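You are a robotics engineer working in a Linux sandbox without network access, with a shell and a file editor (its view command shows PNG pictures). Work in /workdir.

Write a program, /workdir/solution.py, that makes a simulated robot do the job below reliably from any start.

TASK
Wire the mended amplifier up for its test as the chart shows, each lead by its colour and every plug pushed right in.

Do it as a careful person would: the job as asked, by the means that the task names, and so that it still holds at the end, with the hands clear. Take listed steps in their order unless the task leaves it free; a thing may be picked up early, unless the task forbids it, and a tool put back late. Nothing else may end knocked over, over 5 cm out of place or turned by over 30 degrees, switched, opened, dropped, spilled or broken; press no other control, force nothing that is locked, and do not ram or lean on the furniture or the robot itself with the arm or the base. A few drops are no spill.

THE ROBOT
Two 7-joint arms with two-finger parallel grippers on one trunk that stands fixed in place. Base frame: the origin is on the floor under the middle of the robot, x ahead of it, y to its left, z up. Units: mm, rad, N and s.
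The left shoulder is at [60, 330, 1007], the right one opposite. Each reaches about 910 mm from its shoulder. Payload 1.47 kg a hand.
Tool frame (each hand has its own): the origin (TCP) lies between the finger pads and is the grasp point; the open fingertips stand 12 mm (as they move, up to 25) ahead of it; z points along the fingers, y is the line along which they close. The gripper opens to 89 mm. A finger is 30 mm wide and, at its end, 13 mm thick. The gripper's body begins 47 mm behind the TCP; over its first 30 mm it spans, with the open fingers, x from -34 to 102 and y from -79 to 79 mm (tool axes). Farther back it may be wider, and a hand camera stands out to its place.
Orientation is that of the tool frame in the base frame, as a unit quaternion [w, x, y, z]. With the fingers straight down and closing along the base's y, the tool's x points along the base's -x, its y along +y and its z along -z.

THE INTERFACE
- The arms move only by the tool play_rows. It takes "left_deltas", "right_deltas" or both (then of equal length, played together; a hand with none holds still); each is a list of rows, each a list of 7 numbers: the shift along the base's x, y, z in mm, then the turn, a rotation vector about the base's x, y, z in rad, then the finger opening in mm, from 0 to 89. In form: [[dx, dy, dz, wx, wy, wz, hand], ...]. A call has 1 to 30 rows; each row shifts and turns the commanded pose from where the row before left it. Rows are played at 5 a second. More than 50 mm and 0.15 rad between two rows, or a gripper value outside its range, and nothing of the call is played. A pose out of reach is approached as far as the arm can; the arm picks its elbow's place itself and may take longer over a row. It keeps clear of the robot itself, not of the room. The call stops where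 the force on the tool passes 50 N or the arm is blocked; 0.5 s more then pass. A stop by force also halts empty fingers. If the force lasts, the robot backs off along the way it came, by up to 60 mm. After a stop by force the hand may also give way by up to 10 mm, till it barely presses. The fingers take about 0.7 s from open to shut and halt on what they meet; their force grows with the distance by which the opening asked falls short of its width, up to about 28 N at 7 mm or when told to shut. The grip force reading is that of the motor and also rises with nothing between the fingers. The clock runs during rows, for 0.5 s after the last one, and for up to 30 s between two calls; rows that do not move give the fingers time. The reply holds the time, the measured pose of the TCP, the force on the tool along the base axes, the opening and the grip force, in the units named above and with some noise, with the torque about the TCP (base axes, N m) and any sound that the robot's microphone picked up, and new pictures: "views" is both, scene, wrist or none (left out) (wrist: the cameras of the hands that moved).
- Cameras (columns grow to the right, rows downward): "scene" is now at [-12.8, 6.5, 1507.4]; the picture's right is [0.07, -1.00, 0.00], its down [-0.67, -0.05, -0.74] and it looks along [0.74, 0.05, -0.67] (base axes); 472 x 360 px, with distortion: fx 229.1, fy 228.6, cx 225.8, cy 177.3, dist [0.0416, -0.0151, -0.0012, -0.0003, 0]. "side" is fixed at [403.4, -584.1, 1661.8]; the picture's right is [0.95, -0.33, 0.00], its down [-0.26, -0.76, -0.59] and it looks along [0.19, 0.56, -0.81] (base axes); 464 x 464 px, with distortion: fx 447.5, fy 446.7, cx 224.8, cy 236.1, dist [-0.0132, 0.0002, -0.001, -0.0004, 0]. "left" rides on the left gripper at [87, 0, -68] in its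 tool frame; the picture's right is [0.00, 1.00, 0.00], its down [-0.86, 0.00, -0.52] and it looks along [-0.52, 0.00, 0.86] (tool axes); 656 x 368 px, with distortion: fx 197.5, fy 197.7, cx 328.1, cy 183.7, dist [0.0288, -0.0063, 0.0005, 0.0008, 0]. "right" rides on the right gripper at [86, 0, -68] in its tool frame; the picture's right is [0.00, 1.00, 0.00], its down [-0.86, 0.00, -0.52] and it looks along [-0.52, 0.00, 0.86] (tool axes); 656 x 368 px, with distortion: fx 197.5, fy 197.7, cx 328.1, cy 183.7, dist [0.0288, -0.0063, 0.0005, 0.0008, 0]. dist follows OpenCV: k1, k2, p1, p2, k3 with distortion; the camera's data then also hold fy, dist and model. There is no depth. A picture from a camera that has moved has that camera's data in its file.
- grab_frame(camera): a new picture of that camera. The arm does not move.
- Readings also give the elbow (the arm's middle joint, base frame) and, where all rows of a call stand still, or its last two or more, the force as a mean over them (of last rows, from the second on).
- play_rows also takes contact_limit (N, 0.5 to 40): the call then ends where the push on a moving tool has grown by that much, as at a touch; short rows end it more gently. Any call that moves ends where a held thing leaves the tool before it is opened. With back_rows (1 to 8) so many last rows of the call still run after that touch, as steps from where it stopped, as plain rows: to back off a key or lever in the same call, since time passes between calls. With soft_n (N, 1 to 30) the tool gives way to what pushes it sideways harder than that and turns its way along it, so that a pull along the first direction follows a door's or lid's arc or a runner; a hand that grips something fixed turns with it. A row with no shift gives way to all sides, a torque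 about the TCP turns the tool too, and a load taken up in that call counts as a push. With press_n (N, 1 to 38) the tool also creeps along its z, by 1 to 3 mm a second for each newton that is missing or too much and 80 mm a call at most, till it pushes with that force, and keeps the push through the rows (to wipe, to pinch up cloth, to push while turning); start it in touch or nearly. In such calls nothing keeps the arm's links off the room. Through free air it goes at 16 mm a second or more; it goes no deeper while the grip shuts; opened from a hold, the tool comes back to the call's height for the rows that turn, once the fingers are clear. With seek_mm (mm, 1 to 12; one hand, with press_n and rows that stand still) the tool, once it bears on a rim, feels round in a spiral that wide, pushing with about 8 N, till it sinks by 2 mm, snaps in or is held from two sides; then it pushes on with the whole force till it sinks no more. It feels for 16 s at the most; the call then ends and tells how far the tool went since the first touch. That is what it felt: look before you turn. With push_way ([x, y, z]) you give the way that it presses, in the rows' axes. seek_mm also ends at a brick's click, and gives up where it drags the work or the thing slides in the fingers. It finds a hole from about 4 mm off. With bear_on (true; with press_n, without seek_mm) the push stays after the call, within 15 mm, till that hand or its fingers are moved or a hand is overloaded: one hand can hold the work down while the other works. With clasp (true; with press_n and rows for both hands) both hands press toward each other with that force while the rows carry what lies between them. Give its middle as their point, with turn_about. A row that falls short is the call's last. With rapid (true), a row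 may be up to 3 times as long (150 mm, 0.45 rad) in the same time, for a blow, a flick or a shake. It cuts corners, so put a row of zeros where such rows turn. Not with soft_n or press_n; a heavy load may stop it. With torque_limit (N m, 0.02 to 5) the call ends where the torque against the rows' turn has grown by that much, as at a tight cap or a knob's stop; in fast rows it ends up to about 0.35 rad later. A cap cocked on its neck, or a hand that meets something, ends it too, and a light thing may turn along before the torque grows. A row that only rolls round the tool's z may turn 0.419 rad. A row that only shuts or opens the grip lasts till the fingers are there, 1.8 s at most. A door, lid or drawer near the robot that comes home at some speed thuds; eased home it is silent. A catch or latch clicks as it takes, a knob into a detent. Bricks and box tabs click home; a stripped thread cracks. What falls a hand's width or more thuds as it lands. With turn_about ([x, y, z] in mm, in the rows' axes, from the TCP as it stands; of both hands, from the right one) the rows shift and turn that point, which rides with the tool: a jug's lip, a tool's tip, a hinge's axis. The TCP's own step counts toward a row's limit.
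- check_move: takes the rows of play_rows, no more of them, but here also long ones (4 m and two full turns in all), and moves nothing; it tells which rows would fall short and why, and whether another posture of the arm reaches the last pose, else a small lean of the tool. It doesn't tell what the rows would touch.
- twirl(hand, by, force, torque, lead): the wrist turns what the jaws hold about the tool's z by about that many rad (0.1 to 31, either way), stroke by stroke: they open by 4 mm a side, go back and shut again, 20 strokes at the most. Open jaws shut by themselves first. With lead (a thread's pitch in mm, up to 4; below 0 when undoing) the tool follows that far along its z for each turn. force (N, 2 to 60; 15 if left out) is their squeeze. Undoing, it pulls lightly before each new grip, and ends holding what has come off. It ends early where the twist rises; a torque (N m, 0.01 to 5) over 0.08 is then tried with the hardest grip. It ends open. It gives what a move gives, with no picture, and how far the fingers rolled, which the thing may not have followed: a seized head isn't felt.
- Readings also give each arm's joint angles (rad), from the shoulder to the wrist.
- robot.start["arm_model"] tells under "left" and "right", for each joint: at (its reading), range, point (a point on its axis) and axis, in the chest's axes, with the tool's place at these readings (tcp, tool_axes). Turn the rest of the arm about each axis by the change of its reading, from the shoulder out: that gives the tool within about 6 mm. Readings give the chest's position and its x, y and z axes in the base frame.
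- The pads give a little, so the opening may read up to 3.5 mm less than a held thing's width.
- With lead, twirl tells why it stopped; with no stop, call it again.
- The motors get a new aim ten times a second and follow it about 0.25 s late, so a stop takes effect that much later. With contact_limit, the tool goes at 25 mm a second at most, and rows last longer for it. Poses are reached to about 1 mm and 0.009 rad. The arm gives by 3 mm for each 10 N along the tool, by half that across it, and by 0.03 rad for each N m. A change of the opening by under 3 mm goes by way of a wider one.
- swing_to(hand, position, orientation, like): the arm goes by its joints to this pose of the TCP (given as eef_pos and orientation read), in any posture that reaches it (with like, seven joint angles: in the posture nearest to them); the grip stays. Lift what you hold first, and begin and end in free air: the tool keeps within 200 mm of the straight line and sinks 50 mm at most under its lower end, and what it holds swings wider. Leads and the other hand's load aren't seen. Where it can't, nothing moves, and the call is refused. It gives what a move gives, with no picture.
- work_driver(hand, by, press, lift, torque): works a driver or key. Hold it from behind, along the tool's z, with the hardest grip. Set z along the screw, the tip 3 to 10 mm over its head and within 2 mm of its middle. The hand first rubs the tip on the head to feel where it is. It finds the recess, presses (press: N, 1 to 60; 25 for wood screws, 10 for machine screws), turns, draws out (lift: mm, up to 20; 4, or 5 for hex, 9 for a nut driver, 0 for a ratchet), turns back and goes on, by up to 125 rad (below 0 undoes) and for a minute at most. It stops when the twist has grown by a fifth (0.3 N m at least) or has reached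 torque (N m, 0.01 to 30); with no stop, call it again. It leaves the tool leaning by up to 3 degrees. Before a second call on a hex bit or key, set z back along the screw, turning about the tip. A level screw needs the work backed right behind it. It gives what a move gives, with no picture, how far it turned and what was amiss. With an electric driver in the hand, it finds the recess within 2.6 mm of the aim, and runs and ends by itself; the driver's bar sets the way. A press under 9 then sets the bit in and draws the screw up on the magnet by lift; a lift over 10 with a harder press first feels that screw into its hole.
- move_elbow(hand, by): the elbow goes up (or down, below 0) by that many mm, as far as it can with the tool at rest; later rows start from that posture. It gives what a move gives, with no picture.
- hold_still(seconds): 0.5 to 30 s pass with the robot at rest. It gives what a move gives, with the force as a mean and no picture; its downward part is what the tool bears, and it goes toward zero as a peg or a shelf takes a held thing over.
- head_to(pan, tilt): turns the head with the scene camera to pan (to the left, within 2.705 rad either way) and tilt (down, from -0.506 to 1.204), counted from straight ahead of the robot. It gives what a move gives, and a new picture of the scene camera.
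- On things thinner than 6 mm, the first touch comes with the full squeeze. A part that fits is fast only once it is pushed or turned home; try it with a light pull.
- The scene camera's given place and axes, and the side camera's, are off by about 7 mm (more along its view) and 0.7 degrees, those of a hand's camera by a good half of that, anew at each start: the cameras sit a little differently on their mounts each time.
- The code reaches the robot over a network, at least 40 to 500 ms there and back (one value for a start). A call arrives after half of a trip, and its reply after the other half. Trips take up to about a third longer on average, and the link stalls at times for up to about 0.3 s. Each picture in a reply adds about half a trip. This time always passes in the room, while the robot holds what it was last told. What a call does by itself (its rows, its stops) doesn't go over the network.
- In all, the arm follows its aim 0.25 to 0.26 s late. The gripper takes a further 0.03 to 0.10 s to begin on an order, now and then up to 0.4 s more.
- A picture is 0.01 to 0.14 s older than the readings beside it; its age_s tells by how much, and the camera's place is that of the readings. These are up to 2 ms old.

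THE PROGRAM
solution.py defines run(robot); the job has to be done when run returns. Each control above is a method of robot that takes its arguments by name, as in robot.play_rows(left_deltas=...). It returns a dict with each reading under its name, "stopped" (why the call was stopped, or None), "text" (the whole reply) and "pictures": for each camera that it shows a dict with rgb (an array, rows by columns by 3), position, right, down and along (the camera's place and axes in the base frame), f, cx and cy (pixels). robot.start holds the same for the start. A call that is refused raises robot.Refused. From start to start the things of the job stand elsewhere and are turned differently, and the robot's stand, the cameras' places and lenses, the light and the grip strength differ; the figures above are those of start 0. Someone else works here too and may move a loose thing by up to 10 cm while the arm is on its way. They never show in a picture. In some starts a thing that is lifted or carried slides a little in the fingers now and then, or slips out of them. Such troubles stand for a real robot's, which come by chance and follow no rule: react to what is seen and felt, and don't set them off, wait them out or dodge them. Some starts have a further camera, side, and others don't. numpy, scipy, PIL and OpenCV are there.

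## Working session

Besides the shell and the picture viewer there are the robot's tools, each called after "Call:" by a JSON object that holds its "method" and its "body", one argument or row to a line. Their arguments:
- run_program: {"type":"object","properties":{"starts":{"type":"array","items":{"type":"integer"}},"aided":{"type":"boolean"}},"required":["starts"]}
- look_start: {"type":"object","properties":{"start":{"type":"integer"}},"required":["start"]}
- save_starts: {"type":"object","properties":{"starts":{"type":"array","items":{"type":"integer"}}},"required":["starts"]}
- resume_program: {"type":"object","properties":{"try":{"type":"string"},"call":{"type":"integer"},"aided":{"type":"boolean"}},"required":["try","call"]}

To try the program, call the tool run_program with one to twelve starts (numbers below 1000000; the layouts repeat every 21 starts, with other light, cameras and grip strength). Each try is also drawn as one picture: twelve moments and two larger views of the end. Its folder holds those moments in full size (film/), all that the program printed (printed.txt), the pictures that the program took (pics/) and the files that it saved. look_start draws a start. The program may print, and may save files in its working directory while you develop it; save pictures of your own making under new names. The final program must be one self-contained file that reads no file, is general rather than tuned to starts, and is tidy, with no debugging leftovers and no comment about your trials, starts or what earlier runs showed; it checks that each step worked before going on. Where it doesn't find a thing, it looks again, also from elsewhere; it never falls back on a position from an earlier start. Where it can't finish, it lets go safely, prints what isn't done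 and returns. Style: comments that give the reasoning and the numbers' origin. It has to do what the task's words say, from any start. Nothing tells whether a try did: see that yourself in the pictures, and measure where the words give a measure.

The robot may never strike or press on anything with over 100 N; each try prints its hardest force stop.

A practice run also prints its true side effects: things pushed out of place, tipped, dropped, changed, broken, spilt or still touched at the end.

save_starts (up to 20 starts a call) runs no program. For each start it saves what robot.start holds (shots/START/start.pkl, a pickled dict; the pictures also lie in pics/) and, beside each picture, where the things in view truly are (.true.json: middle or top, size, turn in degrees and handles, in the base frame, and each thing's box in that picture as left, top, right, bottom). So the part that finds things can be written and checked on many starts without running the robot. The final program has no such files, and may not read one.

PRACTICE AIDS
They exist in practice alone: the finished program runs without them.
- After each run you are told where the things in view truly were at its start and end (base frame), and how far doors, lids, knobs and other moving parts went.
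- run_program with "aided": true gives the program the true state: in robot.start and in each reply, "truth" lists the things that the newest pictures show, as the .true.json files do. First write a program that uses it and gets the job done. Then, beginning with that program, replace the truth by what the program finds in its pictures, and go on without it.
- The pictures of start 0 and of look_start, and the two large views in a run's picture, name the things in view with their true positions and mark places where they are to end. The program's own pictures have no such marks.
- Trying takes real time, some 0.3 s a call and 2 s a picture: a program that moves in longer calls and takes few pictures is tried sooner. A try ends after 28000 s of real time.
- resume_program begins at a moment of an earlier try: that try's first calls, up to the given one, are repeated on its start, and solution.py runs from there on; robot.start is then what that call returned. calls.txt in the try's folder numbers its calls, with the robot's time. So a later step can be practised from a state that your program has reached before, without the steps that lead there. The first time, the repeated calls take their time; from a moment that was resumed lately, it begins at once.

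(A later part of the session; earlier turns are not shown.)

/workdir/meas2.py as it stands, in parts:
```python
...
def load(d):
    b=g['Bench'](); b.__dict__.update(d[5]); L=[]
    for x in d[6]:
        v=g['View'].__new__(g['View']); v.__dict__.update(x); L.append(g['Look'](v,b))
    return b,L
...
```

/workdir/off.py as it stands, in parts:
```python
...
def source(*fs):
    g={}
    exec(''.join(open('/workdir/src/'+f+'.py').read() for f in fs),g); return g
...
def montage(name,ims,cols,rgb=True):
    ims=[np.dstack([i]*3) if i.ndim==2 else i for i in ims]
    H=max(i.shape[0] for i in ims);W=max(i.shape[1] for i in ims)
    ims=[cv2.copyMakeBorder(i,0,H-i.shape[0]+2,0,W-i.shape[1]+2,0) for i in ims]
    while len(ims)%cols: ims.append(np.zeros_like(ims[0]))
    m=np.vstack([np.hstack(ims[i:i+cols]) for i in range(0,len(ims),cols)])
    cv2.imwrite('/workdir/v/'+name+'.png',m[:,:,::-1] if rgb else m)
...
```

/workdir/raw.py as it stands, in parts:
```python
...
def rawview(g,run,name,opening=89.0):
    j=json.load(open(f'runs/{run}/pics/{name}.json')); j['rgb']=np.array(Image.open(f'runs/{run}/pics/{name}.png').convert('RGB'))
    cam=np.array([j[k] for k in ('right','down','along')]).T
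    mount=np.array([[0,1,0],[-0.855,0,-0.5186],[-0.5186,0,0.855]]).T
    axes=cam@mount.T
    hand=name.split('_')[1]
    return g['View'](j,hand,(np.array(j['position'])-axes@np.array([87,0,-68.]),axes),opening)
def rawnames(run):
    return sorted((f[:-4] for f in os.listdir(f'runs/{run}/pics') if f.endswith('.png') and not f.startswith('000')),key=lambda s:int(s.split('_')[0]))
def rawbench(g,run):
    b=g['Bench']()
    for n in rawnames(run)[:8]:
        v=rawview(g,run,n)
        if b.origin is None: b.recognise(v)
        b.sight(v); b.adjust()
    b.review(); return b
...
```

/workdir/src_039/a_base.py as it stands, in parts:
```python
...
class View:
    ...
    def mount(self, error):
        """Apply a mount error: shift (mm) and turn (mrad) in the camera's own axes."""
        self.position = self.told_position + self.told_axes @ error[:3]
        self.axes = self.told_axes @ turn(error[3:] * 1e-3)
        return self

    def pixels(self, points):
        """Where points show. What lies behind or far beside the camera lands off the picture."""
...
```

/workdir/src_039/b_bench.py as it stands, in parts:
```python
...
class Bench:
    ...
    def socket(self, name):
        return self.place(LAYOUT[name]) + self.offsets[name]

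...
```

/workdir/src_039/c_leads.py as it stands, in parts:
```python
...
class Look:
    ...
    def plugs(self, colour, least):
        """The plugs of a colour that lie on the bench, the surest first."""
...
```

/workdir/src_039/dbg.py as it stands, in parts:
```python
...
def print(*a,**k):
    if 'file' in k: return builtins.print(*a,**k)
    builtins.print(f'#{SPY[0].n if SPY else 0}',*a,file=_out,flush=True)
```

View /workdir/v/a1.png

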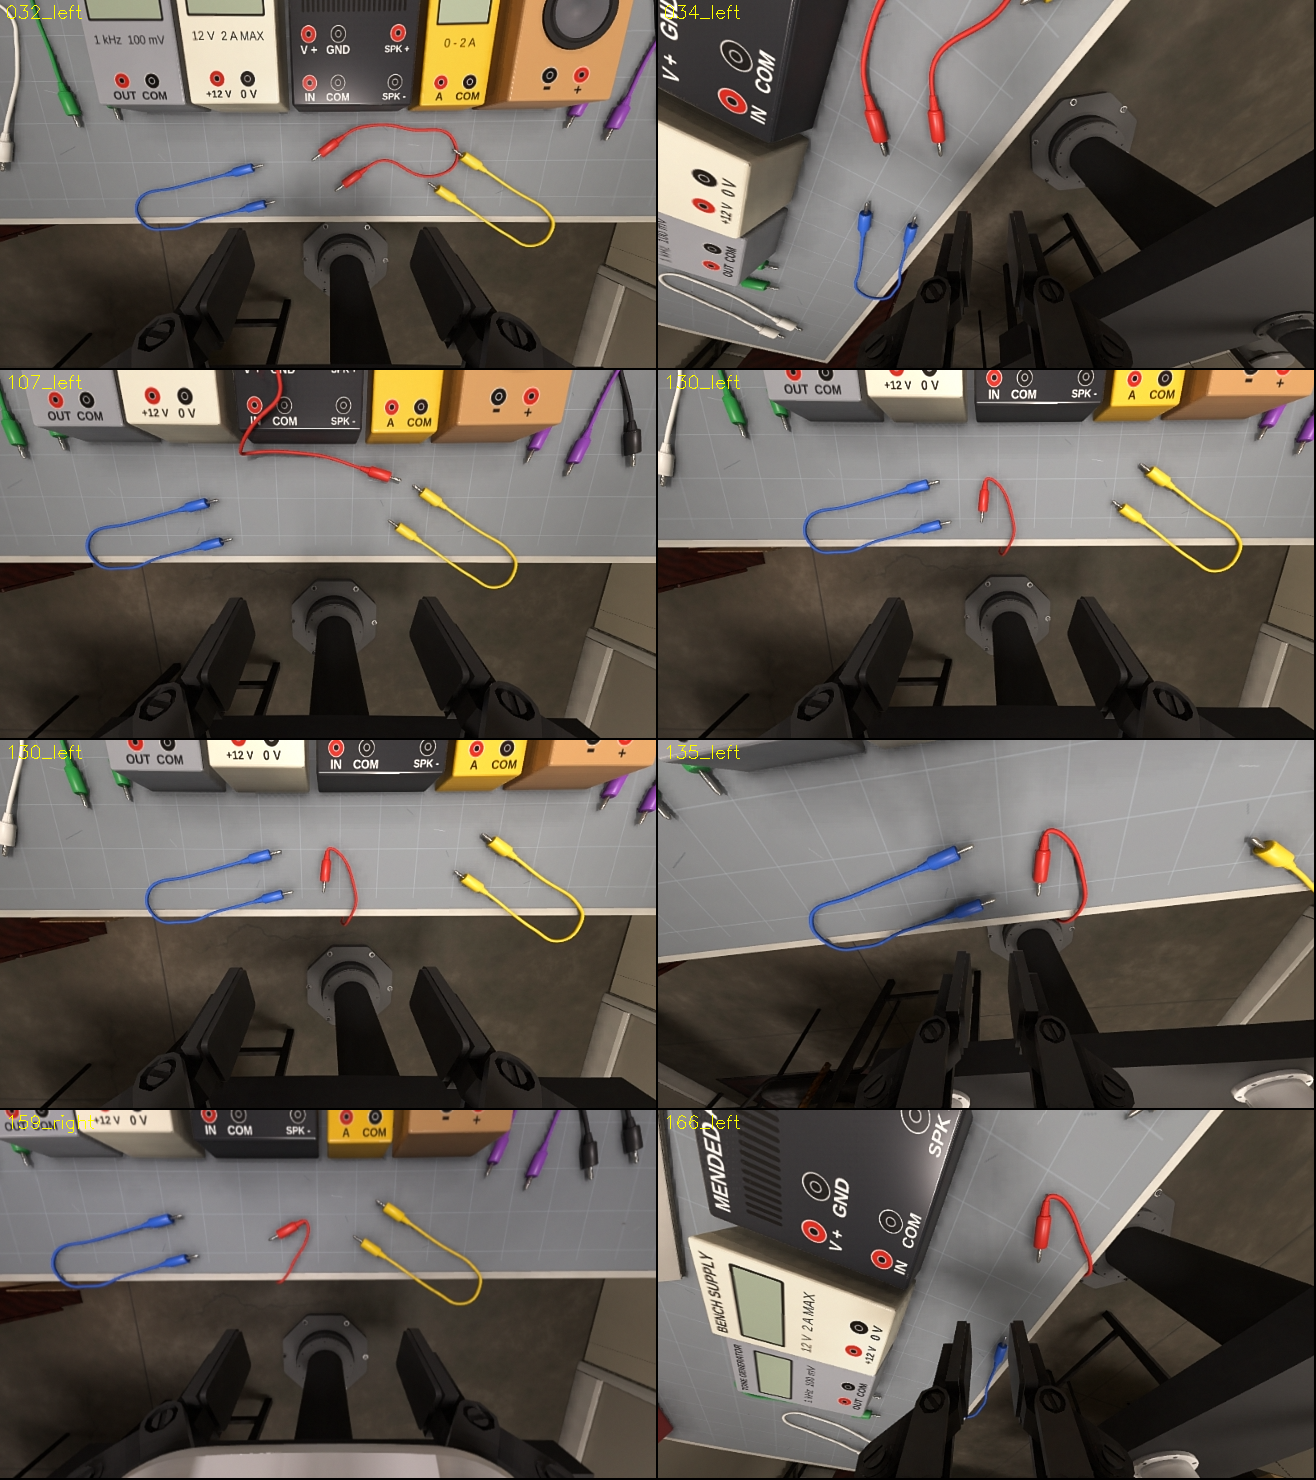

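```bash
cd /workdir; cat off.py; cat src/c_leads.py; bash b.sh; cp solution.py dbg_build.py; cp final_b.py solution.py
```

```text
import pickle,sys,os,glob,json
import numpy as np,cv2
np.set_printoptions(precision=2,suppress=True,linewidth=200)
def source(*fs):
    g={}
    exec(''.join(open('/workdir/src/'+f+'.py').read() for f in fs),g); return g
def views(run,g):
    out=[]
    for d in pickle.load(open(f'/workdir/runs/{run}/views.pkl','rb')):
        v=g['View'].__new__(g['View']); v.__dict__.update(d); out.append(v)
    return out
def survey(run,g):
    vs=views(run,g); b=g['Bench'](); b.recognise(vs[0].mount(np.zeros(6)))
    for v in vs: b.sight(v,14); b.adjust()
    for v in vs: v.mount(b.mounts[v.hand])
    return b,vs
def montage(name,ims,cols,rgb=True):
    ims=[np.dstack([i]*3) if i.ndim==2 else i for i in ims]
    H=max(i.shape[0] for i in ims);W=max(i.shape[1] for i in ims)
    ims=[cv2.copyMakeBorder(i,0,H-i.shape[0]+2,0,W-i.shape[1]+2,0) for i in ims]
    while len(ims)%cols: ims.append(np.zeros_like(ims[0]))
    m=np.vstack([np.hstack(ims[i:i+cols]) for i in range(0,len(ims),cols)])
    cv2.imwrite('/workdir/v/'+name+'.png',m[:,:,::-1] if rgb else m)
def six(g):
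    S=pickle.load(open('/workdir/survey6.pkl','rb')); out={}
    for s,(bd,vd) in S.items():
        b=g['Bench'](); b.__dict__.update(bd); vs=[]
        for d in vd:
            v=g['View'].__new__(g['View']); v.__dict__.update(d); vs.append(v)
        tr=pickle.load(open(f'/workdir/runs/006_start{s}/log.pkl','rb'))[0][2]['truth']
        out[s]=(b,vs,tr)
    return out
def replay(run,g,nsurvey=8):
    """bench and {call number: (view, truth, kind)} from a Spy log"""
    from scipy.spatial.transform import Rotation as Ro
    L=pickle.load(open(f'/workdir/runs/{run}/log.pkl','rb')); prev=L[0][2]; out={}; b=g['Bench']()
    for n,(name,k,o) in enumerate(L):
        if 'left_eef_pos' in o: prev=o
        if name=='grab_frame' and k['camera'] in ('left','right'):
            h=k['camera']; w,x,y,z=prev[h+'_orientation']
            v=g['View'](dict(o['pictures'][h],rgb=rgb(o['pictures'][h])),h,(np.array(prev[h+'_eef_pos']),Ro.from_quat([x,y,z,w]).as_matrix()),prev[h+'_grip_width'])
            out[n]=(v,o.get('truth',[]))
    f=f'/workdir/runs/{run}/bench.pkl'
    if os.path.exists(f): b.__dict__.update(pickle.load(open(f,'rb')))
    else:
        for v,_ in list(out.values())[:nsurvey]:
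            if b.origin is None: b.recognise(v)
            b.sight(v,14); b.adjust()
        b.sightings=[]; pickle.dump(b.__dict__,open(f,'wb'))
    for v,_ in out.values(): v.mount(b.mounts[v.hand])
    return b,out
def loadlog(run):
    return pickle.load(open(f'/workdir/runs/{run}/log.pkl','rb'))
def rgb(p):
    r=p['rgb']
    return cv2.imdecode(np.frombuffer(r,np.uint8),1)[:,:,::-1].copy() if isinstance(r,bytes) else np.array(r,np.uint8).copy()


# ---------------------------------------------------------------- the leads

MAT = ((-165, -575), (190, 593))  # Corners of the mat as far back as the chart, in bench axes.
# Hue of each lead against the mat, in degrees. White and black go by brightness instead.
HUES = {"red": 5, "yellow": 55, "green": 132, "blue": -144, "purple": -72}
COLOURS = (*HUES, "white", "black")
# A plug, measured in close pictures: its radius along its axis, counted forward from the
# shoulder where the pin comes out. From behind: cable, cone and body.
PLUG_RADIUS, PIN_LENGTH = 5.5, 15.0
PLUG_PROFILE = ((-54, -39, -38, -27.5, -27, 0), (1.8, 1.8, 2.2, 4.2, PLUG_RADIUS, PLUG_RADIUS))
ALONG, ASIDE = np.meshgrid(np.arange(-50, 12.1), np.arange(-9, 9.1), indexing="ij")


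@functools.lru_cache(maxsize=None)
def plug_outline(slant, blur):
    """A plug as it shows on a sheet through its axis, to a camera `slant` degrees off that axis.
    Each ring of the plug shows as an ellipse; together they make its outline."""
    rings = np.arange(-54, 0.1, 0.5)
    gaps = np.hypot((ALONG[..., None] - rings) * np.tan(np.radians(min(slant, 76))), ASIDE[..., None])
    return np.clip(0.5 - (gaps - np.interp(rings, *PLUG_PROFILE)).min(-1) / blur, 0, 1)


def tint_strength(ratio, colour):
    """How strongly each pixel has this colour, from its log ratio to a grey ground.
    A lead of that colour gives 0.4 to 1.4."""
    r, g, b = np.moveaxis(ratio, -1, 0)
    tint = (2 * r - g - b) / np.sqrt(6) + 1j * (g - b) / np.sqrt(2)
    if colour in HUES:
        tint = tint * np.exp(-1j * np.radians(HUES[colour]))
        strength = tint.real - 3 * np.maximum(np.abs(tint.imag) - 0.15 * tint.real - 0.02, 0)
    else:
        level = (r + g + b) / 3
        strength = np.minimum(level if colour == "white" else -level - 0.3, 0.6)
        strength -= 5 * np.maximum(np.abs(tint) - 0.2, 0)
    return np.maximum(strength, 0).astype(np.float32)


class Look:
    """A picture of the bench, sorted into the leads' colours."""

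    def __init__(self, view, bench):
        self.view, self.bench = view.mount(bench.mounts[view.hand]), bench
        self.hidden = view.own_hand()
        for left, right, height in CASES.values():
            view.outline(bench.place(box_corners((CASE_FRONT, right, 0), (CASE_BACK, left, height))), self.hidden)
        self.ratio = self.against_mat()
        self.open, self.strengths = (1 - self.hidden).astype(np.float32), {}

    def against_mat(self):
        """The log ratio of each pixel to the bare mat around it, which is free of the light's
        colour and of soft shadows. The mat's colour is found by leaving out what differs."""
        (front, right), (back, left) = MAT
        corners = np.array([(front, right, 0), (back, right, 0), (back, left, 0), (front, left, 0)])
        rim = np.linspace(corners, np.roll(corners, -1, 0), 40, axis=1).reshape(-1, 3)
        sight = np.zeros_like(self.hidden)
        cv2.fillPoly(sight, [np.round(self.view.pixels(self.bench.place(rim))).astype(np.int32)], 1)
        sight = sight > self.hidden
        log = np.log(self.view.rgb.astype(np.float32) + 10)
        if sight.sum() < 100:
            return np.zeros_like(log)
        tint = log - log.mean(-1, keepdims=True)
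        grey = sight & (np.linalg.norm(tint - np.median(tint[sight], 0), axis=-1) < 0.1)
        bare, usual = grey, np.median(log[sight], 0)
        for spread, tolerance in ((16, 0.4), (10, 0.2), (7, 0.2)):
            weight = bare.astype(np.float32)
            mat = cv2.GaussianBlur(log * weight[..., None], (0, 0), spread) + 1e-3 * usual
            mat /= cv2.GaussianBlur(weight, (0, 0), spread)[..., None] + 1e-3
            bare = grey & (np.linalg.norm(log - mat, axis=-1) < tolerance)
        return log - mat

    def strength(self, colour):
        """Two maps of the picture: how strong the colour is, and what is not hidden."""
        if colour not in self.strengths:
            # Closing fills the gleam that runs down a plug's back.
            closed = cv2.morphologyEx(tint_strength(self.ratio, colour), cv2.MORPH_CLOSE,
                                      cv2.getStructuringElement(cv2.MORPH_ELLIPSE, (5, 5)))
            self.strengths[colour] = np.dstack([closed * self.open, self.open])
        return self.strengths[colour]

    def misfit(self, plug):
        """Seen less expected outline of a plug, and how much of the plug is in sight."""
        ray = plug.middle - self.view.position
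        across = np.cross(plug.axis, ray)
        slant = np.degrees(np.arctan2(norm(across), abs(plug.axis @ ray)))
        expected = plug_outline(4 * round(slant / 4), 1 + round(2 * self.view.mm_per_pixel(plug.middle)) / 2)
        sheet = plug.shoulder + ALONG[..., None] * plug.axis + ASIDE[..., None] * across / norm(across)
        seen, sight = np.moveaxis(self.view.sample(sheet, self.strength(plug.colour)), -1, 0)
        in_sight = (sight * expected).sum() / expected.sum()
        sight = sight * ((ALONG < 0) | (np.abs(ASIDE) > 3))  # The bare pin may look any colour.
        level = max((seen * expected ** 4).sum() / max((sight * expected ** 4).sum(), 1), 0.35)
        misses = (np.clip(seen / level * 2 - 0.5, 0, 1) - expected) * sight / np.sqrt((expected ** 2).sum())
        return misses.ravel(), in_sight

    def score(self, plug):
        """1 for a perfect match. Plugs give over 0.85; cables and the bench's edge under 0.75."""
        misses, in_sight = self.misfit(plug)
        return in_sight - misses @ misses / max(in_sight, 0.1)

    def plugs(self, colour, least):
        """The plugs of a colour that lie on the bench, the surest first."""
        (front, right), (back, left) = MAT
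        grid = level_grid(self.bench.place(((front + back) / 2, (left + right) / 2, PLUG_RADIUS)),
                          (back - front) / 2 + 15, (left - right) / 2 + 15, 1.0, self.bench.yaw)
        flat = np.minimum(self.view.sample(grid, self.strength(colour))[..., 0], 1.0)
        # A plug's body fills a small square, unlike a cable, and leaves a large one mostly bare.
        body = cv2.morphologyEx(flat, cv2.MORPH_OPEN, np.ones((6, 6), np.uint8))
        body = cv2.GaussianBlur(body, (0, 0), 3) - 2 * cv2.blur(body, (61, 61))
        body[np.linalg.norm(grid - self.view.position, axis=-1) > 420] = 0
        found = []
        for _ in range(8):
            i, j = np.unravel_index(np.argmax(body), body.shape)
            if body[i, j] < 0.15:
                break
            cv2.circle(body, (int(j), int(i)), 16, 0, -1)
            # Body and cone look much alike from either end, so both ways round are fitted.
            line = max(range(0, 360, 20), key=lambda yaw: self.score(Plug(colour, grid[i, j], yaw)))
            for yaw in (line, line + 180):
                guesses = [Plug(colour, grid[i, j] + ahead * heading(yaw), yaw + turned)
                           for ahead in range(-6, 13, 3) for turned in (-10, 0, 10)]
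                found.append(max(guesses, key=self.score).fitted([self]))
        # The bench's pale rim round the mat is as wide as a plug; only a sure match counts there.
        inside = [min(*(spot - MAT[0]), *(MAT[1] - spot)) for spot in (self.bench.local(p.middle)[:2] for p in found)]
        return distinct(plug for plug, gap in zip(found, inside) if plug.score > (least if gap > 8 else 0.85))


class Plug:
    """A loose plug. Its pin points along the heading `yaw` and `dip` degrees down."""

    def __init__(self, colour, middle, yaw, dip=0.0, score=0.0):
        self.colour, self.middle, self.yaw, self.dip, self.score = colour, middle, yaw, dip, score
        self.axis = heading(yaw) * np.cos(np.radians(dip)) - UP * np.sin(np.radians(dip))
        self.shoulder = middle + 15 * self.axis

    def lowest(self):
        """The height of its lowest point: the pin's tip or either end of the body."""
        return min(self.shoulder[2] + along * self.axis[2] - radius * np.cos(np.radians(self.dip))
                   for along, radius in ((PIN_LENGTH, 2.0), (0.0, PLUG_RADIUS), (-27.0, PLUG_RADIUS)))

    def fitted(self, looks):
        """The plug near this one that fits the pictures best. Height and dip need two."""
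        # The unknowns are counted from 100, which makes the difference steps 0.5 mm and 2 degrees.
        def moved(x):
            dx, dy, turned, dz, dipped = np.r_[x - 100, 0, 0][:5]
            return Plug(self.colour, self.middle + vec(dx, dy, dz), self.yaw + 4 * turned, self.dip + 4 * dipped)

        plug = moved(least_squares(lambda x: np.concatenate([look.misfit(moved(x))[0] for look in looks]),
                                   np.full(3 if len(looks) == 1 else 5, 100.0),
                                   diff_step=0.005, max_nfev=12 * len(looks), xtol=1e-3 / len(looks) ** 2).x)
        plug.score = float(np.mean([look.score(plug) for look in looks]))
        return plug


def distinct(plugs):
    kept = []
    for plug in sorted(plugs, key=lambda p: -p.score):
        if all(norm(plug.middle - other.middle) > 18 for other in kept):
            kept.append(plug)
    return kept
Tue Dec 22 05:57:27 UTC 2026
```

```bash
cd /workdir; python3 raw.py 040_start1205 460 483 485 487 515 517 519 566 568 570; sed -n 464,522p runs/040_start1205/calls.txt | cut -d' ' -f1,2,4 | tr '\n' ';'
```

```text
464 1060.0 swing_to;465 1062.8 play_rows;466 1062.9 grab_frame;467 1066.6 play_rows;468 1066.7 grab_frame;469 1068.6 play_rows;470 1068.7 grab_frame;471 1071.6 play_rows;472 1074.6 play_rows;473 1075.8 play_rows;474 1079.7 play_rows;475 1083.2 play_rows;476 1085.7 play_rows;477 1086.7 play_rows;478 1088.1 play_rows;479 1090.1 play_rows;480 1092.8 play_rows;481 1094.6 play_rows;482 1095.6 play_rows;483 1097.7 play_rows;484 1114.9 play_rows;485 1116.5 play_rows;486 1117.7 play_rows;487 1119.6 play_rows;488 1125.7 play_rows;489 1128.7 play_rows;490 1129.7 play_rows;491 1131.8 play_rows;492 1149.8 play_rows;493 1151.5 play_rows;494 1152.9 play_rows;495 1154.1 play_rows;496 1155.3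 play_rows;497 1157.4 play_rows;498 1158.8 play_rows;499 1160.0 play_rows;500 1162.5 play_rows;501 1163.7 play_rows;502 1167.5 play_rows;503 1170.4 play_rows;504 1177.0 play_rows;505 1179.0 play_rows;506 1182.6 play_rows;507 1186.7 play_rows;508 1192.0 play_rows;509 1194.0 play_rows;510 1195.4 play_rows;511 1197.0 play_rows;512 1201.8 swing_to;513 1204.2 play_rows;514 1204.3 grab_frame;515 1206.5 play_rows;516 1206.6 grab_frame;517 1209.3 play_rows;518 1209.4 grab_frame;519 1211.2 play_rows;520 1212.8 swing_to;521 1216.4 play_rows;522 1216.5 grab_frame;
```

View /workdir/v/a.png

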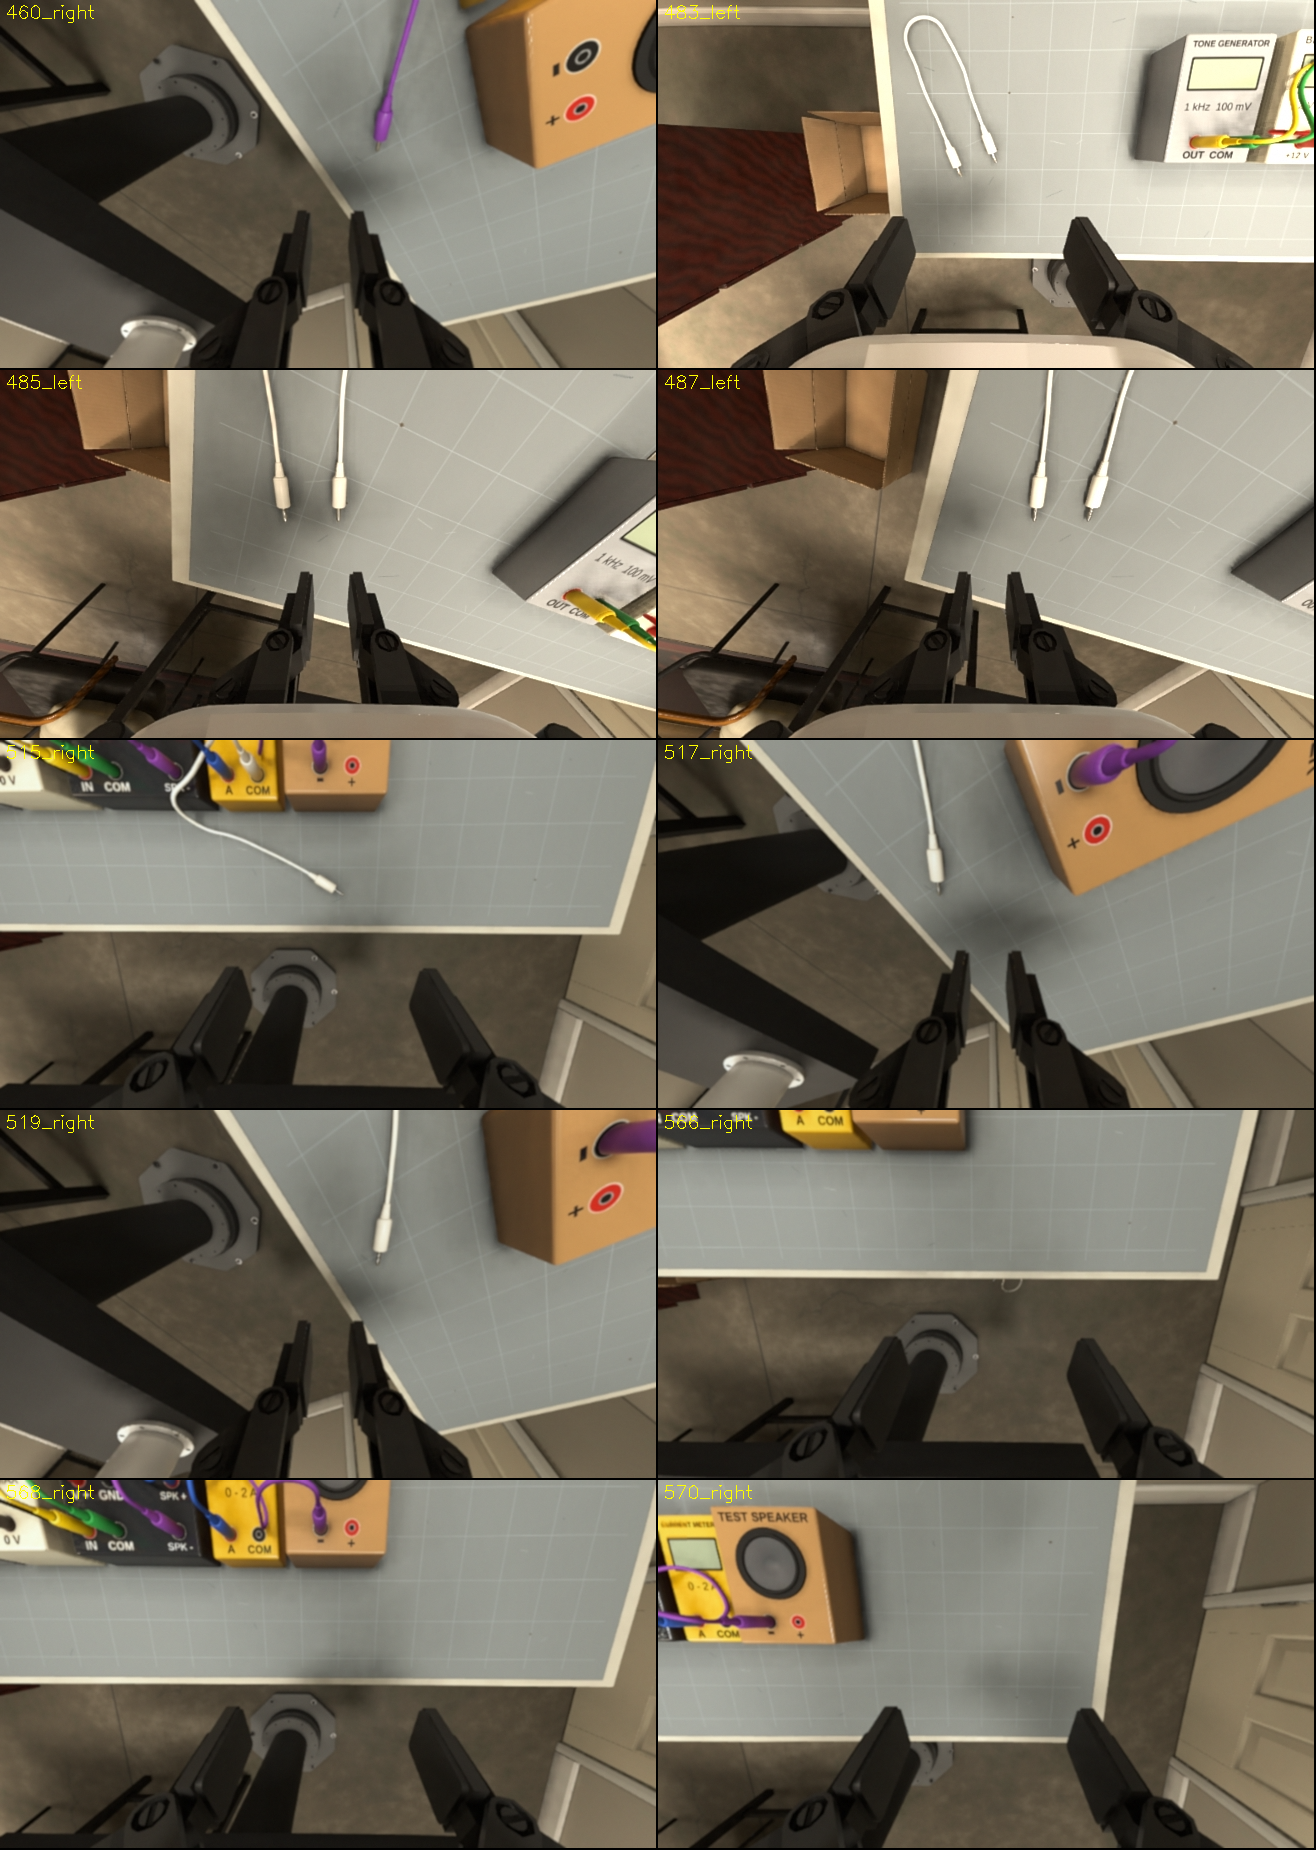

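```bash
cd /workdir; cat > t1.py <<'E'
from raw import *
g=source('a_base','b_bench','c_leads','c_chart','d_arm','e_job','f_wire')
g['Plug'].__repr__=lambda p:f"({p.middle[0]:.0f},{p.middle[1]:.0f},{p.middle[2]:.1f} y{g['wrap'](p.yaw):.0f} d{p.dip:.0f} s{p.score:.2f})"
for run in ('040_start633','040_start1205'):
    b=rawbench(g,run); print(b.origin,b.yaw,b.mounts)
    pickle.dump({k:(v if k!='sightings' else {}) for k,v in b.__dict__.items()},open(f'runs/{run}/bench.pkl','wb'))
    print({n:b.socket(n) for n in ('speaker +','meter COM','supply +12 V')})
    if '633' in run:
        for n in ('107_left','130_left','144_left'):
            l=g['Look'](rawview(g,run,n),b); print(n,l.plugs('red',0.5))
E
python3 t1.py; ls runs/040_start1205/film; cat src/b_bench.py
```

```text
[670.01  60.39 742.05] -0.027883473840579622 {'left': array([-1.59, -0.51,  4.47,  1.22, -1.04,  4.46]), 'right': array([ 3.95,  2.37, -4.08,  1.51, -0.19,  4.01])}
{'speaker +': array([ 669.93, -159.37,  795.96]), 'meter COM': array([669.96, -64.5 , 780.14]), 'supply +12 V': array([670.15, 195.47, 797.89])}
107_left [(612,-32,747.6 y-106 d0 s0.95), (637,125,747.6 y91 d0 s0.66), (636,68,747.6 y83 d0 s0.62), (628,17,747.6 y74 d0 s0.54)]
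130_left [(558,117,747.6 y173 d0 s0.83)]
144_left [(558,118,747.6 y172 d0 s0.82)]
[669.55  10.17 741.87] 0.07111953438534292 {'left': array([-1.13,  3.63, -1.24,  1.12, -4.07,  0.67]), 'right': array([-0.18,  0.13,  5.2 , -1.02, -6.54, -4.49])}
{'speaker +': array([ 669.76, -209.71,  795.37]), 'meter COM': array([ 669.8 , -114.59,  779.29]), 'supply +12 V': array([669.36, 144.94, 798.29])}
00_0s.png
01_69s.png
02_159s.png
03_262s.png
04_410s.png
05_635s.png
06_869s.png
07_1132s.png
08_1393s.png
09_1716s.png
10_2110s.png
11_2573s.png

# ---------------------------------------------------------------- the instruments

# Measured in close pictures, in mm from the bench top under the middle of the amplifier's
# front row: back, left, up. Each instrument: its left side, its right side, its height.
CASES = {"generator": (263, 177, 48), "supply": (164, 76, 56), "amplifier": (64, -64, 42),
         "meter": (-75, -145, 38), "speaker": (-155, -255, 54)}
CASE_FRONT, CASE_BACK = -25, 105
SHADES = {"generator": 0.5, "supply": 0.9, "amplifier": 0.18, "meter": 0.7, "speaker": 0.5}  # In green light.
# Each socket: its instrument, how far back and left it is, and whether its ring is red.
SOCKETS = {
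    "generator OUT": ("generator", 0, 235, True), "generator COM": ("generator", 0, 205, False),
    "supply +12 V": ("supply", 0, 135, True), "supply 0 V": ("supply", 0, 105, False),
    "amplifier V+": ("amplifier", 45, 45, True), "amplifier GND": ("amplifier", 45, 15, False),
    "amplifier SPK+": ("amplifier", 45, -45, True), "amplifier IN": ("amplifier", 0, 45, True),
    "amplifier COM": ("amplifier", 0, 15, False), "amplifier SPK-": ("amplifier", 0, -45, False),
    "meter A": ("meter", 0, -95, True), "meter COM": ("meter", 0, -125, False),
    "speaker -": ("speaker", 0, -190, False), "speaker +": ("speaker", 0, -220, True)}
LAYOUT = {name: vec(back, left, CASES[case][2]) for name, (case, back, left, _) in SOCKETS.items()}


def find_socket(view, name, guess, reach, rings_only=False):
    """The pixel of a socket that lies within `reach` mm of `guess`, or None.

    In green light every socket looks alike: a dark disc with pale rings 2.3 to 3.3 mm and
    7 to 8 mm from its middle. The rings give the truest middle; the disc against its case
    serves where a soft lens has blurred them away."""
    u, v = view.pixels(guess)
    ray = guess - view.position
    height, width = view.rgb.shape[:2]
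    if not (10 < u < width - 10 and 10 < v < height - 10) or -ray[2] < 0.45 * norm(ray):
        return None
    step, half = 0.25 if reach < 10 else 0.5, 10.0  # A wide search is only a rough one.
    radius = np.linalg.norm(level_grid(np.zeros(3), half, half, step), axis=-1)
    zones = np.digitize(radius, [2.3, 3.3, 7.0, 8.1])
    patch = view.sample(level_grid(guess, reach + half, reach + half, step), view.rgb[..., 1].astype(np.float32))
    for shades, blur, rim, least in (([0, 1, 0, 1, 0], 0.7, 7.9, 0.7),
                                     ([0.05, 0.5, 0.12, 0.6, SHADES[SOCKETS[name][0]]], 1.3, 8.8, 0.85)):
        drawing = cv2.GaussianBlur(np.float32(shades)[zones], (0, 0), blur * norm(ray) / view.focal[0] / step)
        scores = cv2.matchTemplate(patch, drawing, cv2.TM_CCOEFF_NORMED, mask=np.float32(radius < rim))
        scores = np.nan_to_num(scores, posinf=0.0, neginf=0.0)
        at = peak(scores)
        if at is not None and scores.max() > least:
            return view.pixels(guess + vec(at[0] * step - reach, at[1] * step - reach, 0))
        if rings_only:
            break
    return None


def ring_is_red(view, pixel, height):
    """Between its pale rings a red socket has 2.5 times as much red as green or blue, a black one 1.1."""
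    ring = view.at_height(pixel, height) + [5.2 * heading(degrees) for degrees in range(0, 360, 30)]
    red, green, blue = view.sample(ring[None]).mean((0, 1)) + 8
    return red > 1.5 * max(green, blue)


class Bench:
    """Where the instruments stand, and how each hand camera really sits on its mount."""

    def __init__(self):
        self.origin, self.yaw = None, 0.0
        self.mounts = {hand: np.zeros(6) for hand in HANDS}
        self.offsets = {name: np.zeros(3) for name in SOCKETS}
        self.sightings = {}  # For each picture, the pixels of the sockets that it shows.

    @property
    def top(self):
        return self.origin[2]

    def place(self, local):
        return self.origin + np.asarray(local, float) @ about_z(self.yaw).T

    def local(self, points):
        return (np.asarray(points, float) - self.origin) @ about_z(self.yaw)

    def socket(self, name):
        return self.place(LAYOUT[name]) + self.offsets[name]

    def recognise(self, view):
        """Find the row by its seven red sockets. Any two red spots, taken for two of them,
        fix its place, turn and height; the guess that explains the most spots wins."""
        rgb = view.rgb.astype(np.float32) + 8
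        red = (rgb[..., 0] > 1.9 * np.maximum(rgb[..., 1], rgb[..., 2])).astype(np.uint8)
        _, _, stats, spots = cv2.connectedComponentsWithStats(red)
        spots = spots[(stats[:, 4] >= 10) & (stats[:, 2:4].max(1) < 30)]
        if len(spots) < 5:
            return False
        rays = view.rays(spots)
        slopes = rays[:, :2] / -np.minimum(rays[:, 2:], -1e-3)
        reds = np.array([LAYOUT[name] for name in SOCKETS if SOCKETS[name][3]])
        best = (0.0, None, None)
        for a, b in itertools.combinations(reds, 2):
            for i, j in itertools.permutations(range(len(spots)), 2):
                drop = 300.0
                for _ in range(3):
                    span = slopes[i] * (drop - a[2]) - slopes[j] * (drop - b[2])
                    drop = a[2] + (drop - a[2]) * norm((a - b)[:2]) / max(norm(span), 1e-6)
                yaw = wrap(bearing(span) - bearing(a - b))
                if abs(yaw) > 45 or not 120 < drop < 600:
                    continue
                origin = view.position + vec(*slopes[i] * (drop - a[2]), a[2] - drop) - about_z(yaw) @ a
                shown = view.pixels(origin + reds @ about_z(yaw).T)
                misses = np.linalg.norm(shown[:, None] - spots, axis=-1).min(1)
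                score = np.exp(-(misses / 4) ** 2).sum()
                if score > best[0]:
                    best = (score, origin, yaw)
        if best[0] < 4.2:
            return False
        _, self.origin, self.yaw = best
        return True

    def seek(self, view, shift, reach):
        """The pixels of the sockets that show within `reach` mm of their places, all shifted alike.
        Sockets 30 mm apart always differ in colour, so none is taken for its neighbour."""
        view.mount(self.mounts[view.hand])
        found = {name: find_socket(view, name, self.socket(name) + shift, reach) for name in SOCKETS}
        return {name: pixel for name, pixel in found.items()
                if pixel is not None and ring_is_red(view, pixel, self.socket(name)[2]) == SOCKETS[name][3]}

    def sight(self, view):
        """Note the sockets that a picture shows; their number is returned. Until the mounts are
        known, the whole row may show up to 35 mm out of place."""
        shifts = itertools.product((0, -22, 22), (0, -22, 22), [0])
        self.sightings[view] = max((self.seek(view, shift, 14) for shift in shifts), key=len)
        return len(self.sightings[view])

    def misses(self, hand):
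        """By how many pixels each socket that this hand saw lies off its fitted place."""
        places = dict(zip(SOCKETS, self.place(list(LAYOUT.values())) + list(self.offsets.values())))
        return np.concatenate([np.empty((0, 2))] + [
            view.mount(self.mounts[hand]).pixels([places[name] for name in found]) - list(found.values())
            for view, found in self.sightings.items() if found and view.hand == hand])

    def adjust(self):
        """Fit the row's place and both mounts to all sightings. Seen with the hand turned
        different ways, a mount's error shifts the sockets differently and so gives itself
        away. A mount is off by some 4 mm and 7 mrad. A sighting is good to 0.15 px, but may be
        of the wrong thing: so a rough fit comes first, and a wide miss counts for little."""
        spread = np.r_[np.tile([4, 4, 4, 7, 7, 7], 2), np.full(3 * len(SOCKETS), 1.0)]

        def adopt(x):
            self.origin, self.yaw = x[:3].copy(), x[3]
            self.mounts = dict(zip(HANDS, x[4:16].reshape(2, 6).copy()))
            self.offsets = dict(zip(SOCKETS, x[16:].reshape(-1, 3).copy()))

        def costs(x, noise, wide):
            adopt(x)
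            misses = np.concatenate([self.misses(hand) for hand in HANDS])
            size = (misses ** 2).sum(1, keepdims=True) / wide ** 2 + 1e-9
            return np.r_[(misses / noise * np.sqrt(np.log1p(size) / size)).ravel(), x[4:] / spread]

        x = np.r_[self.origin, self.yaw, *self.mounts.values(), *self.offsets.values()]
        for pixels in ((1.5, 4.5), (0.15, 1.0)):
            x = least_squares(costs, x, args=pixels, xtol=1e-5, ftol=1e-5).x
        adopt(x)

    def review(self):
        """Seek the sockets anew in all pictures, now that it is known where they must show.
        True if each hand then has 20 sightings that agree; its four pictures give about 35."""
        self.sightings = {view: self.seek(view, 0, 6) for view in self.sightings}
        self.adjust()
        return all(np.sum(np.linalg.norm(self.misses(hand), axis=1) < 1) >= 20 for hand in HANDS)
```

```bash
cd /workdir; cat src/t_res2.py src/t_res3.py; cat b.sh; cat src/a_base.py | sed -n 1,172p
```

```text
def run(robot):
    robot=Spy(robot); job=Job(robot); bench=job.bench
    try:
        job.bench.__dict__.update(pickle.loads(BENCH)); job.chart=KNOWN; job.busy=set()
        for h in HANDS: job.arms[h].grip=job.arms[h].read('grip_width')
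        job.filled={'amplifier V+':'red'}
        for c in COLOURS: job.last_seen[c]=job.bench.place((-90,0,0))
        arm=job.take_plugged('amplifier V+'); job.pull_out(arm,'amplifier V+'); helper=job.arms['right']
        S=lambda l,h=0: bench.place((STRIP-10,l,h))
        job.carry(arm,(bench.place((-40,45,200)),None,None),(S(-20,260),bench.yaw+180,-40),(S(0,200),bench.yaw+90,-30),(S(100,50),None,-30),roughly=True)
        job.busy=set()
        def pts(a,pose=None):
            place,axes=pose or a.pose
            return place+np.concatenate([np.stack(np.meshgrid(*np.linspace(low, high, 7).T), -1).reshape(-1, 3) for low, high in gripper_boxes(NARROW)])@axes.T
        for left,h,lean in ((180,45,-30),(250,40,-15),(320,35,0)):
            job.carry(arm,(S(left-60,h),None,lean),(S(left,h),None,lean),step=12,rest=2,roughly=True)
            plugs=job.look_at(S(left-220),'right').plugs('red',0.75)
            print(lean,arm.position,plugs)
            plugs=[p for p in plugs if p.axis[1]<-0.3]
            if not plugs: continue
            for style in ((-32,14),(-24,20),(-12,20),(0,20)):
                for fl in (False,True):
                    g=Grip(helper,plugs[0],style,fl); P=g.place(bench.top)
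                    gap=np.linalg.norm(pts(arm)[:,None]-pts(helper,(P,tool_axes(g.yaw,g.lean))),axis=-1).min()
                    c=job.grip_cost(g); txt=''
                    if c<np.inf and style[0] in (-32,-12):
                        rows,_=helper.rows_to([(P+140*UP,g.yaw,g.lean),(P,None,None)],49)
                        rows=[[float(v) for v in r[:6]]+[22.0] for r in rows]
                        if len(rows)<=30: txt=robot.check_move(right_deltas=rows)['text'][:230]
                    print('   ',style,fl,'gap',round(gap),'cost',round(c,0),txt)
    except Exception:
        import traceback; print('CRASH', traceback.format_exc())
    robot.save()

def run(robot):
    robot=Spy(robot); job=Job(robot); bench=job.bench
    try:
        job.bench.__dict__.update(pickle.loads(BENCH)); job.chart=KNOWN; job.busy=set()
        arm,helper=job.arms['left'],job.arms['right']; arm.grip=0.0; name='amplifier V+'
        arm.set_grip(SLIM); arm.shift(8*UP,rest=2); print(arm.set_grip(0.0)); z=arm.pose[0][2]
        job.hold=Hold(arm.pose[1].T@(bench.socket(name)+4.8*UP-arm.pose[0]),arm.lean+90)
        arm.snapped=False; print('regrip',job.proud(arm,name)); job.push(arm,name); print(z-arm.pose[0][2])
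        job.back_away(arm)
    except Exception:
        import traceback; print('CRASH', traceback.format_exc())
    robot.save()
# b.sh [driver | final]
cd /workdir; S="src/a_base.py src/b_bench.py src/c_leads.py src/c_chart.py src/d_arm.py src/e_job.py src/f_wire.py"
if [ "$1" = final ]; then cat $S | grep -v '# DEBUG$' > solution.py; else cat $S src/dbg.py $1 > solution.py; fi
python3 -m py_compile solution.py; python3 -m pyflakes solution.py 2>/dev/null; date
"""Wire the amplifier up for its test as the chart shows.

The hand cameras measure the sockets, read the chart and find the plugs by colour. Lead by
lead, one plug is picked up and pushed home while the other is laid down in front of the
instruments; then that one follows. A plug counts as right in when it is heard to snap and
is felt to stand on the case. Lengths are in mm, forces in N and angles in degrees.
"""
import functools
import itertools

import cv2
import numpy as np
from scipy.optimize import least_squares, linear_sum_assignment
from scipy.spatial.distance import cdist
from scipy.spatial.transform import Rotation

HANDS = ("left", "right")
SIDE = {"left": 1.0, "right": -1.0}
UP = np.array([0.0, 0.0, 1.0])


class Trouble(Exception):
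    """A step did not work out; the caller may try it again in another way."""


class Lost(Trouble):
    """A lead is out of sight or reach; trying again at once is of no use."""


# ---------------------------------------------------------------- geometry

def vec(*values):
    return np.array(values, float)


def norm(v):
    return float(np.linalg.norm(v))


def turn(rotvec):
    return Rotation.from_rotvec(rotvec).as_matrix()


def turn_of(matrix):
    return Rotation.from_matrix(matrix).as_rotvec()


def about_z(degrees):
    return turn(UP * np.radians(degrees))


def heading(degrees):
    return about_z(degrees)[:, 0]


def bearing(v):
    return float(np.degrees(np.arctan2(v[1], v[0])))


def wrap(degrees):
    return (degrees + 180.0) % 360.0 - 180.0


def tool_axes(yaw, lean):
    """The hand's axes. With no lean the fingers point down and the camera looks along
    the heading `yaw`; a lean tips the fingers that way too, which lowers the camera."""
    return about_z(yaw) @ turn([0.0, -np.radians(lean), 0.0]) @ np.diag([-1.0, 1.0, -1.0])


def box_corners(low, high):
    return np.array(list(itertools.product(*zip(low, high))), float)


def peak(scores):
    """Row and column of the highest score, refined by a parabola; None at the border."""
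    i, j = np.unravel_index(np.argmax(scores), scores.shape)
    if not (0 < i < scores.shape[0] - 1 and 0 < j < scores.shape[1] - 1):
        return None

    def vertex(a, b, c):
        return 0.5 * (a - c) / min(a - 2 * b + c, -1e-9)

    return i + vertex(*scores[i - 1:i + 2, j]), j + vertex(*scores[i, j - 1:j + 2])


# ---------------------------------------------------------------- cameras

class View:
    """One picture of a hand camera, with the error of its mount taken out."""

    def __init__(self, picture, hand, pose, opening):
        self.hand, self.pose, self.opening = hand, pose, opening
        self.rgb = np.asarray(picture["rgb"], np.uint8)
        self.told_position = np.array(picture["position"], float)
        self.told_axes = np.array([picture[k] for k in ("right", "down", "along")], float).T
        self.focal = vec(picture["f"], picture.get("fy", picture["f"]))
        self.middle = vec(picture["cx"], picture["cy"])
        self.lens = np.array(picture.get("dist", np.zeros(5)), float)
        self.mount(np.zeros(6))

    def mount(self, error):
        """Apply a mount error: shift (mm) and turn (mrad) in the camera's own axes."""
        self.position = self.told_position + self.told_axes @ error[:3]
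        self.axes = self.told_axes @ turn(error[3:] * 1e-3)
        return self

    def pixels(self, points):
        """Where points show. What lies behind or far beside the camera lands off the picture."""
        p = (np.asarray(points, float) - self.position) @ self.axes
        depth = np.maximum(p[..., 2], np.hypot(p[..., 0], p[..., 1]) / 2.4 + 1e-6)
        x, y = p[..., 0] / depth, p[..., 1] / depth
        k1, k2, p1, p2, k3 = self.lens
        rr = x * x + y * y
        gain = 1 + rr * (k1 + rr * (k2 + rr * k3))
        u = x * gain + 2 * p1 * x * y + p2 * (rr + 2 * x * x)
        v = y * gain + 2 * p2 * x * y + p1 * (rr + 2 * y * y)
        return np.stack([u, v], -1) * self.focal + self.middle

    def rays(self, pixels):
        matrix = np.diag([*self.focal, 1.0])
        matrix[:2, 2] = self.middle
        flat = cv2.undistortPointsIter(np.asarray(pixels, float).reshape(-1, 1, 2), matrix, self.lens,
                                       None, None, (cv2.TERM_CRITERIA_COUNT, 20, 0)).reshape(-1, 2)
        return np.c_[flat, np.ones(len(flat))] @ self.axes.T

    def at_height(self, pixel, z):
        ray = self.rays(pixel)[0]
        return self.position + ray * (z - self.position[2]) / ray[2]

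    def mm_per_pixel(self, point):
        return float((point - self.position) @ self.axes[:, 2] / self.focal[0])

    def outline(self, points, mask=None):
        """Paint the convex outline of points into a mask of the picture's size."""
        mask = np.zeros(self.rgb.shape[:2], np.uint8) if mask is None else mask
        cv2.fillConvexPoly(mask, cv2.convexHull(np.round(self.pixels(points)).astype(np.int32)), 1)
        return mask

    def own_hand(self):
        """Mask of what the hand hides from its own camera."""
        position, axes = self.pose
        mask = np.zeros(self.rgb.shape[:2], np.uint8)
        for low, high in gripper_boxes(self.opening)[:-1]:
            self.outline(position + box_corners(low, high) @ axes.T, mask)
        return cv2.dilate(mask, np.ones((5, 5), np.uint8))

    def sample(self, points, image=None):
        """The picture (or a map made from it) at the places where a grid of points shows."""
        uv = self.pixels(points).astype(np.float32)
        return cv2.remap(self.rgb if image is None else image, uv[..., 0], uv[..., 1], cv2.INTER_LINEAR)


def level_grid(middle, half_x, half_y, step, yaw=0.0):
    """Points of a level rectangle; rows run along the heading `yaw`, columns across it."""
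    along, across = np.meshgrid(np.arange(-round(half_x / step), round(half_x / step) + 1) * step,
                                np.arange(-round(half_y / step), round(half_y / step) + 1) * step,
                                indexing="ij")
    return middle + along[..., None] * heading(yaw) + across[..., None] * heading(yaw + 90)


def gripper_boxes(opening):
    """The hand as boxes in its own frame: fingers, their links, the body and last the camera.
    The fingers ride on 55 mm links, so their tips go from 12 mm (open) to 25 mm ahead."""
    gap = opening / 2
    tip = -30 + np.sqrt(55.0 ** 2 - (gap - 9) ** 2)
    boxes = []
    for s in (-1, 1):
        boxes.append(((-15, s * gap, tip - 42), (15, s * (gap + 13), tip)))
        boxes.append(((-17, s * min(gap + 2, 12), -50), (17, s * (gap + 36), tip - 38)))
    return boxes + [((-24, -72, -100), (24, 72, -47)), ((-34, -52, -150), (34, 52, -62)),
                    ((66, -19, -100), (102, 19, -60))]
```

```bash
cd /workdir; python3 - <<'E'
from raw import *
run='040_start633'
N=rawnames(run)
G=[l.split() for l in open(f'runs/{run}/calls.txt')]
gr=[(int(l[0]),float(l[1])) for l in G if l[3]=='grab_frame']
print(len(N),len(gr))
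print(' '.join(f'{n}@{c}' for n,(c,t) in zip(N,gr)))
g=source('a_base','b_bench','c_leads')
b=g['Bench'](); b.__dict__.update(pickle.load(open(f'runs/{run}/bench.pkl','rb')))
ims=[]
for n,(c,t) in zip(N,gr):
    v=rawview(g,run,n); v.mount(b.mounts[v.hand])
    p=b.socket('amplifier V+'); u,w=v.pixels(p)
    if 30<u<626 and 10<w<338 and v.position[2]>1000 and c>200:
        im=cv2.getRectSubPix(v.rgb,(100,70),(float(u),float(w))); im=cv2.resize(im,None,fx=1.6,fy=1.6); cv2.putText(im,str(c),(2,12),0,0.45,(255,255,0),1); ims.append(im)
print(len(ims)); montage('a',ims[:96],8)
E
```

```text
230 230
004_left@3 007_left@5 009_left@7 012_left@9 018_right@13 021_right@15 023_right@17 026_right@19 032_left@23 034_left@25 037_left@27 107_left@84 130_left@104 133_left@106 135_left@108 144_left@116 159_right@130 164_left@134 166_left@136 183_left@151 185_left@153 187_left@155 196_left@163 198_left@165 200_left@167 202_left@169 217_right@182 219_right@184 223_left@188 225_left@190 230_right@194 234_left@198 236_left@200 238_left@202 256_left@218 258_left@220 260_left@222 264_right@226 268_left@230 271_left@232 285_right@245 289_left@249 293_right@253 297_left@257 301_right@261 306_left@265 321_left@279 323_left@281 325_left@283 329_right@287 333_left@291 337_right@295 342_left@299 344_left@301 356_left@313 358_left@315 361_left@317 365_right@321 369_left@325 371_left@327 385_right@340 389_left@344 393_right@348 397_left@352 402_right@356 406_left@360 408_left@362 410_left@364 426_left@379 428_left@381 432_right@385 436_left@389 440_right@393 445_left@397 447_left@399 449_left@401 462_right@414 467_left@418 469_left@420 479_right@430 516_left@465 518_left@467 522_right@471 526_left@475 530_right@479 534_left@483 545_left@493 547_left@495 551_right@499 555_left@503 559_right@507 563_left@511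 583_right@530 617_left@562 619_left@564 623_right@568 627_left@572 631_right@576 635_left@580 647_left@591 649_left@593 651_left@595 655_right@599 659_left@603 663_right@607 675_left@619 677_left@621 679_left@623 684_right@627 688_left@631 692_right@635 710_right@652 736_left@678 738_left@680 740_left@682 767_left@708 771_right@712 773_right@714 798_right@738 800_right@740 802_right@742 830_left@769 832_left@771 834_left@773 857_right@796 861_left@800 863_left@802 890_left@828 892_left@830 894_left@832 918_right@855 920_right@857 922_right@859 948_right@885 950_right@887 952_right@889 977_left@913 979_left@915 981_left@917 1007_left@943 1009_left@945 1011_left@947 1035_left@970 1037_left@972 1039_left@974 1066_right@1001 1068_right@1003 1071_right@1005 1095_left@1029 1099_right@1033 1103_left@1037 1105_left@1039 1109_right@1043 1113_left@1047 1117_right@1051 1121_left@1055 1134_left@1068 1137_left@1070 1139_left@1072 1143_right@1076 1147_left@1080 1151_right@1084 1169_left@1102 1171_left@1104 1173_left@1106 1177_right@1110 1181_left@1114 1185_right@1118 1199_left@1132 1201_left@1134 1203_left@1136 1207_right@1140 1212_left@1144 1216_right@1148 1235_left@1167 1237_left@1169 1239_left@1171 1243_right@1175 1247_left@1179 1251_right@1183 1265_left@1197 1267_left@1199 1269_left@1201 1273_right@1205 1277_left@1209 1279_left@1211 1283_left@1215 1285_left@1217 1287_left@1219 1292_right@1223 1296_left@1227 1298_left@1229 1302_left@1233 1304_left@1235 1306_left@1237 1310_right@1241 1314_left@1245 1316_left@1247 1320_left@1251 1322_left@1253 1324_left@1255 1328_right@1259 1332_left@1263 1334_left@1265 1338_left@1269 1340_left@1271 1342_left@1273 1346_right@1277 1350_left@1281 1352_left@1283 1356_left@1287 1358_left@1289 1360_left@1291 1364_right@1295 1368_left@1299 1372_right@1303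 1407_left@1337 1409_left@1339 1411_left@1341 1434_left@1364 1436_left@1366 1468_left@1397 1470_left@1399 1472_left@1401 1495_left@1424 1499_right@1428 1633_left@1560 1637_right@1564 1641_left@1568 1645_right@1572
18
```

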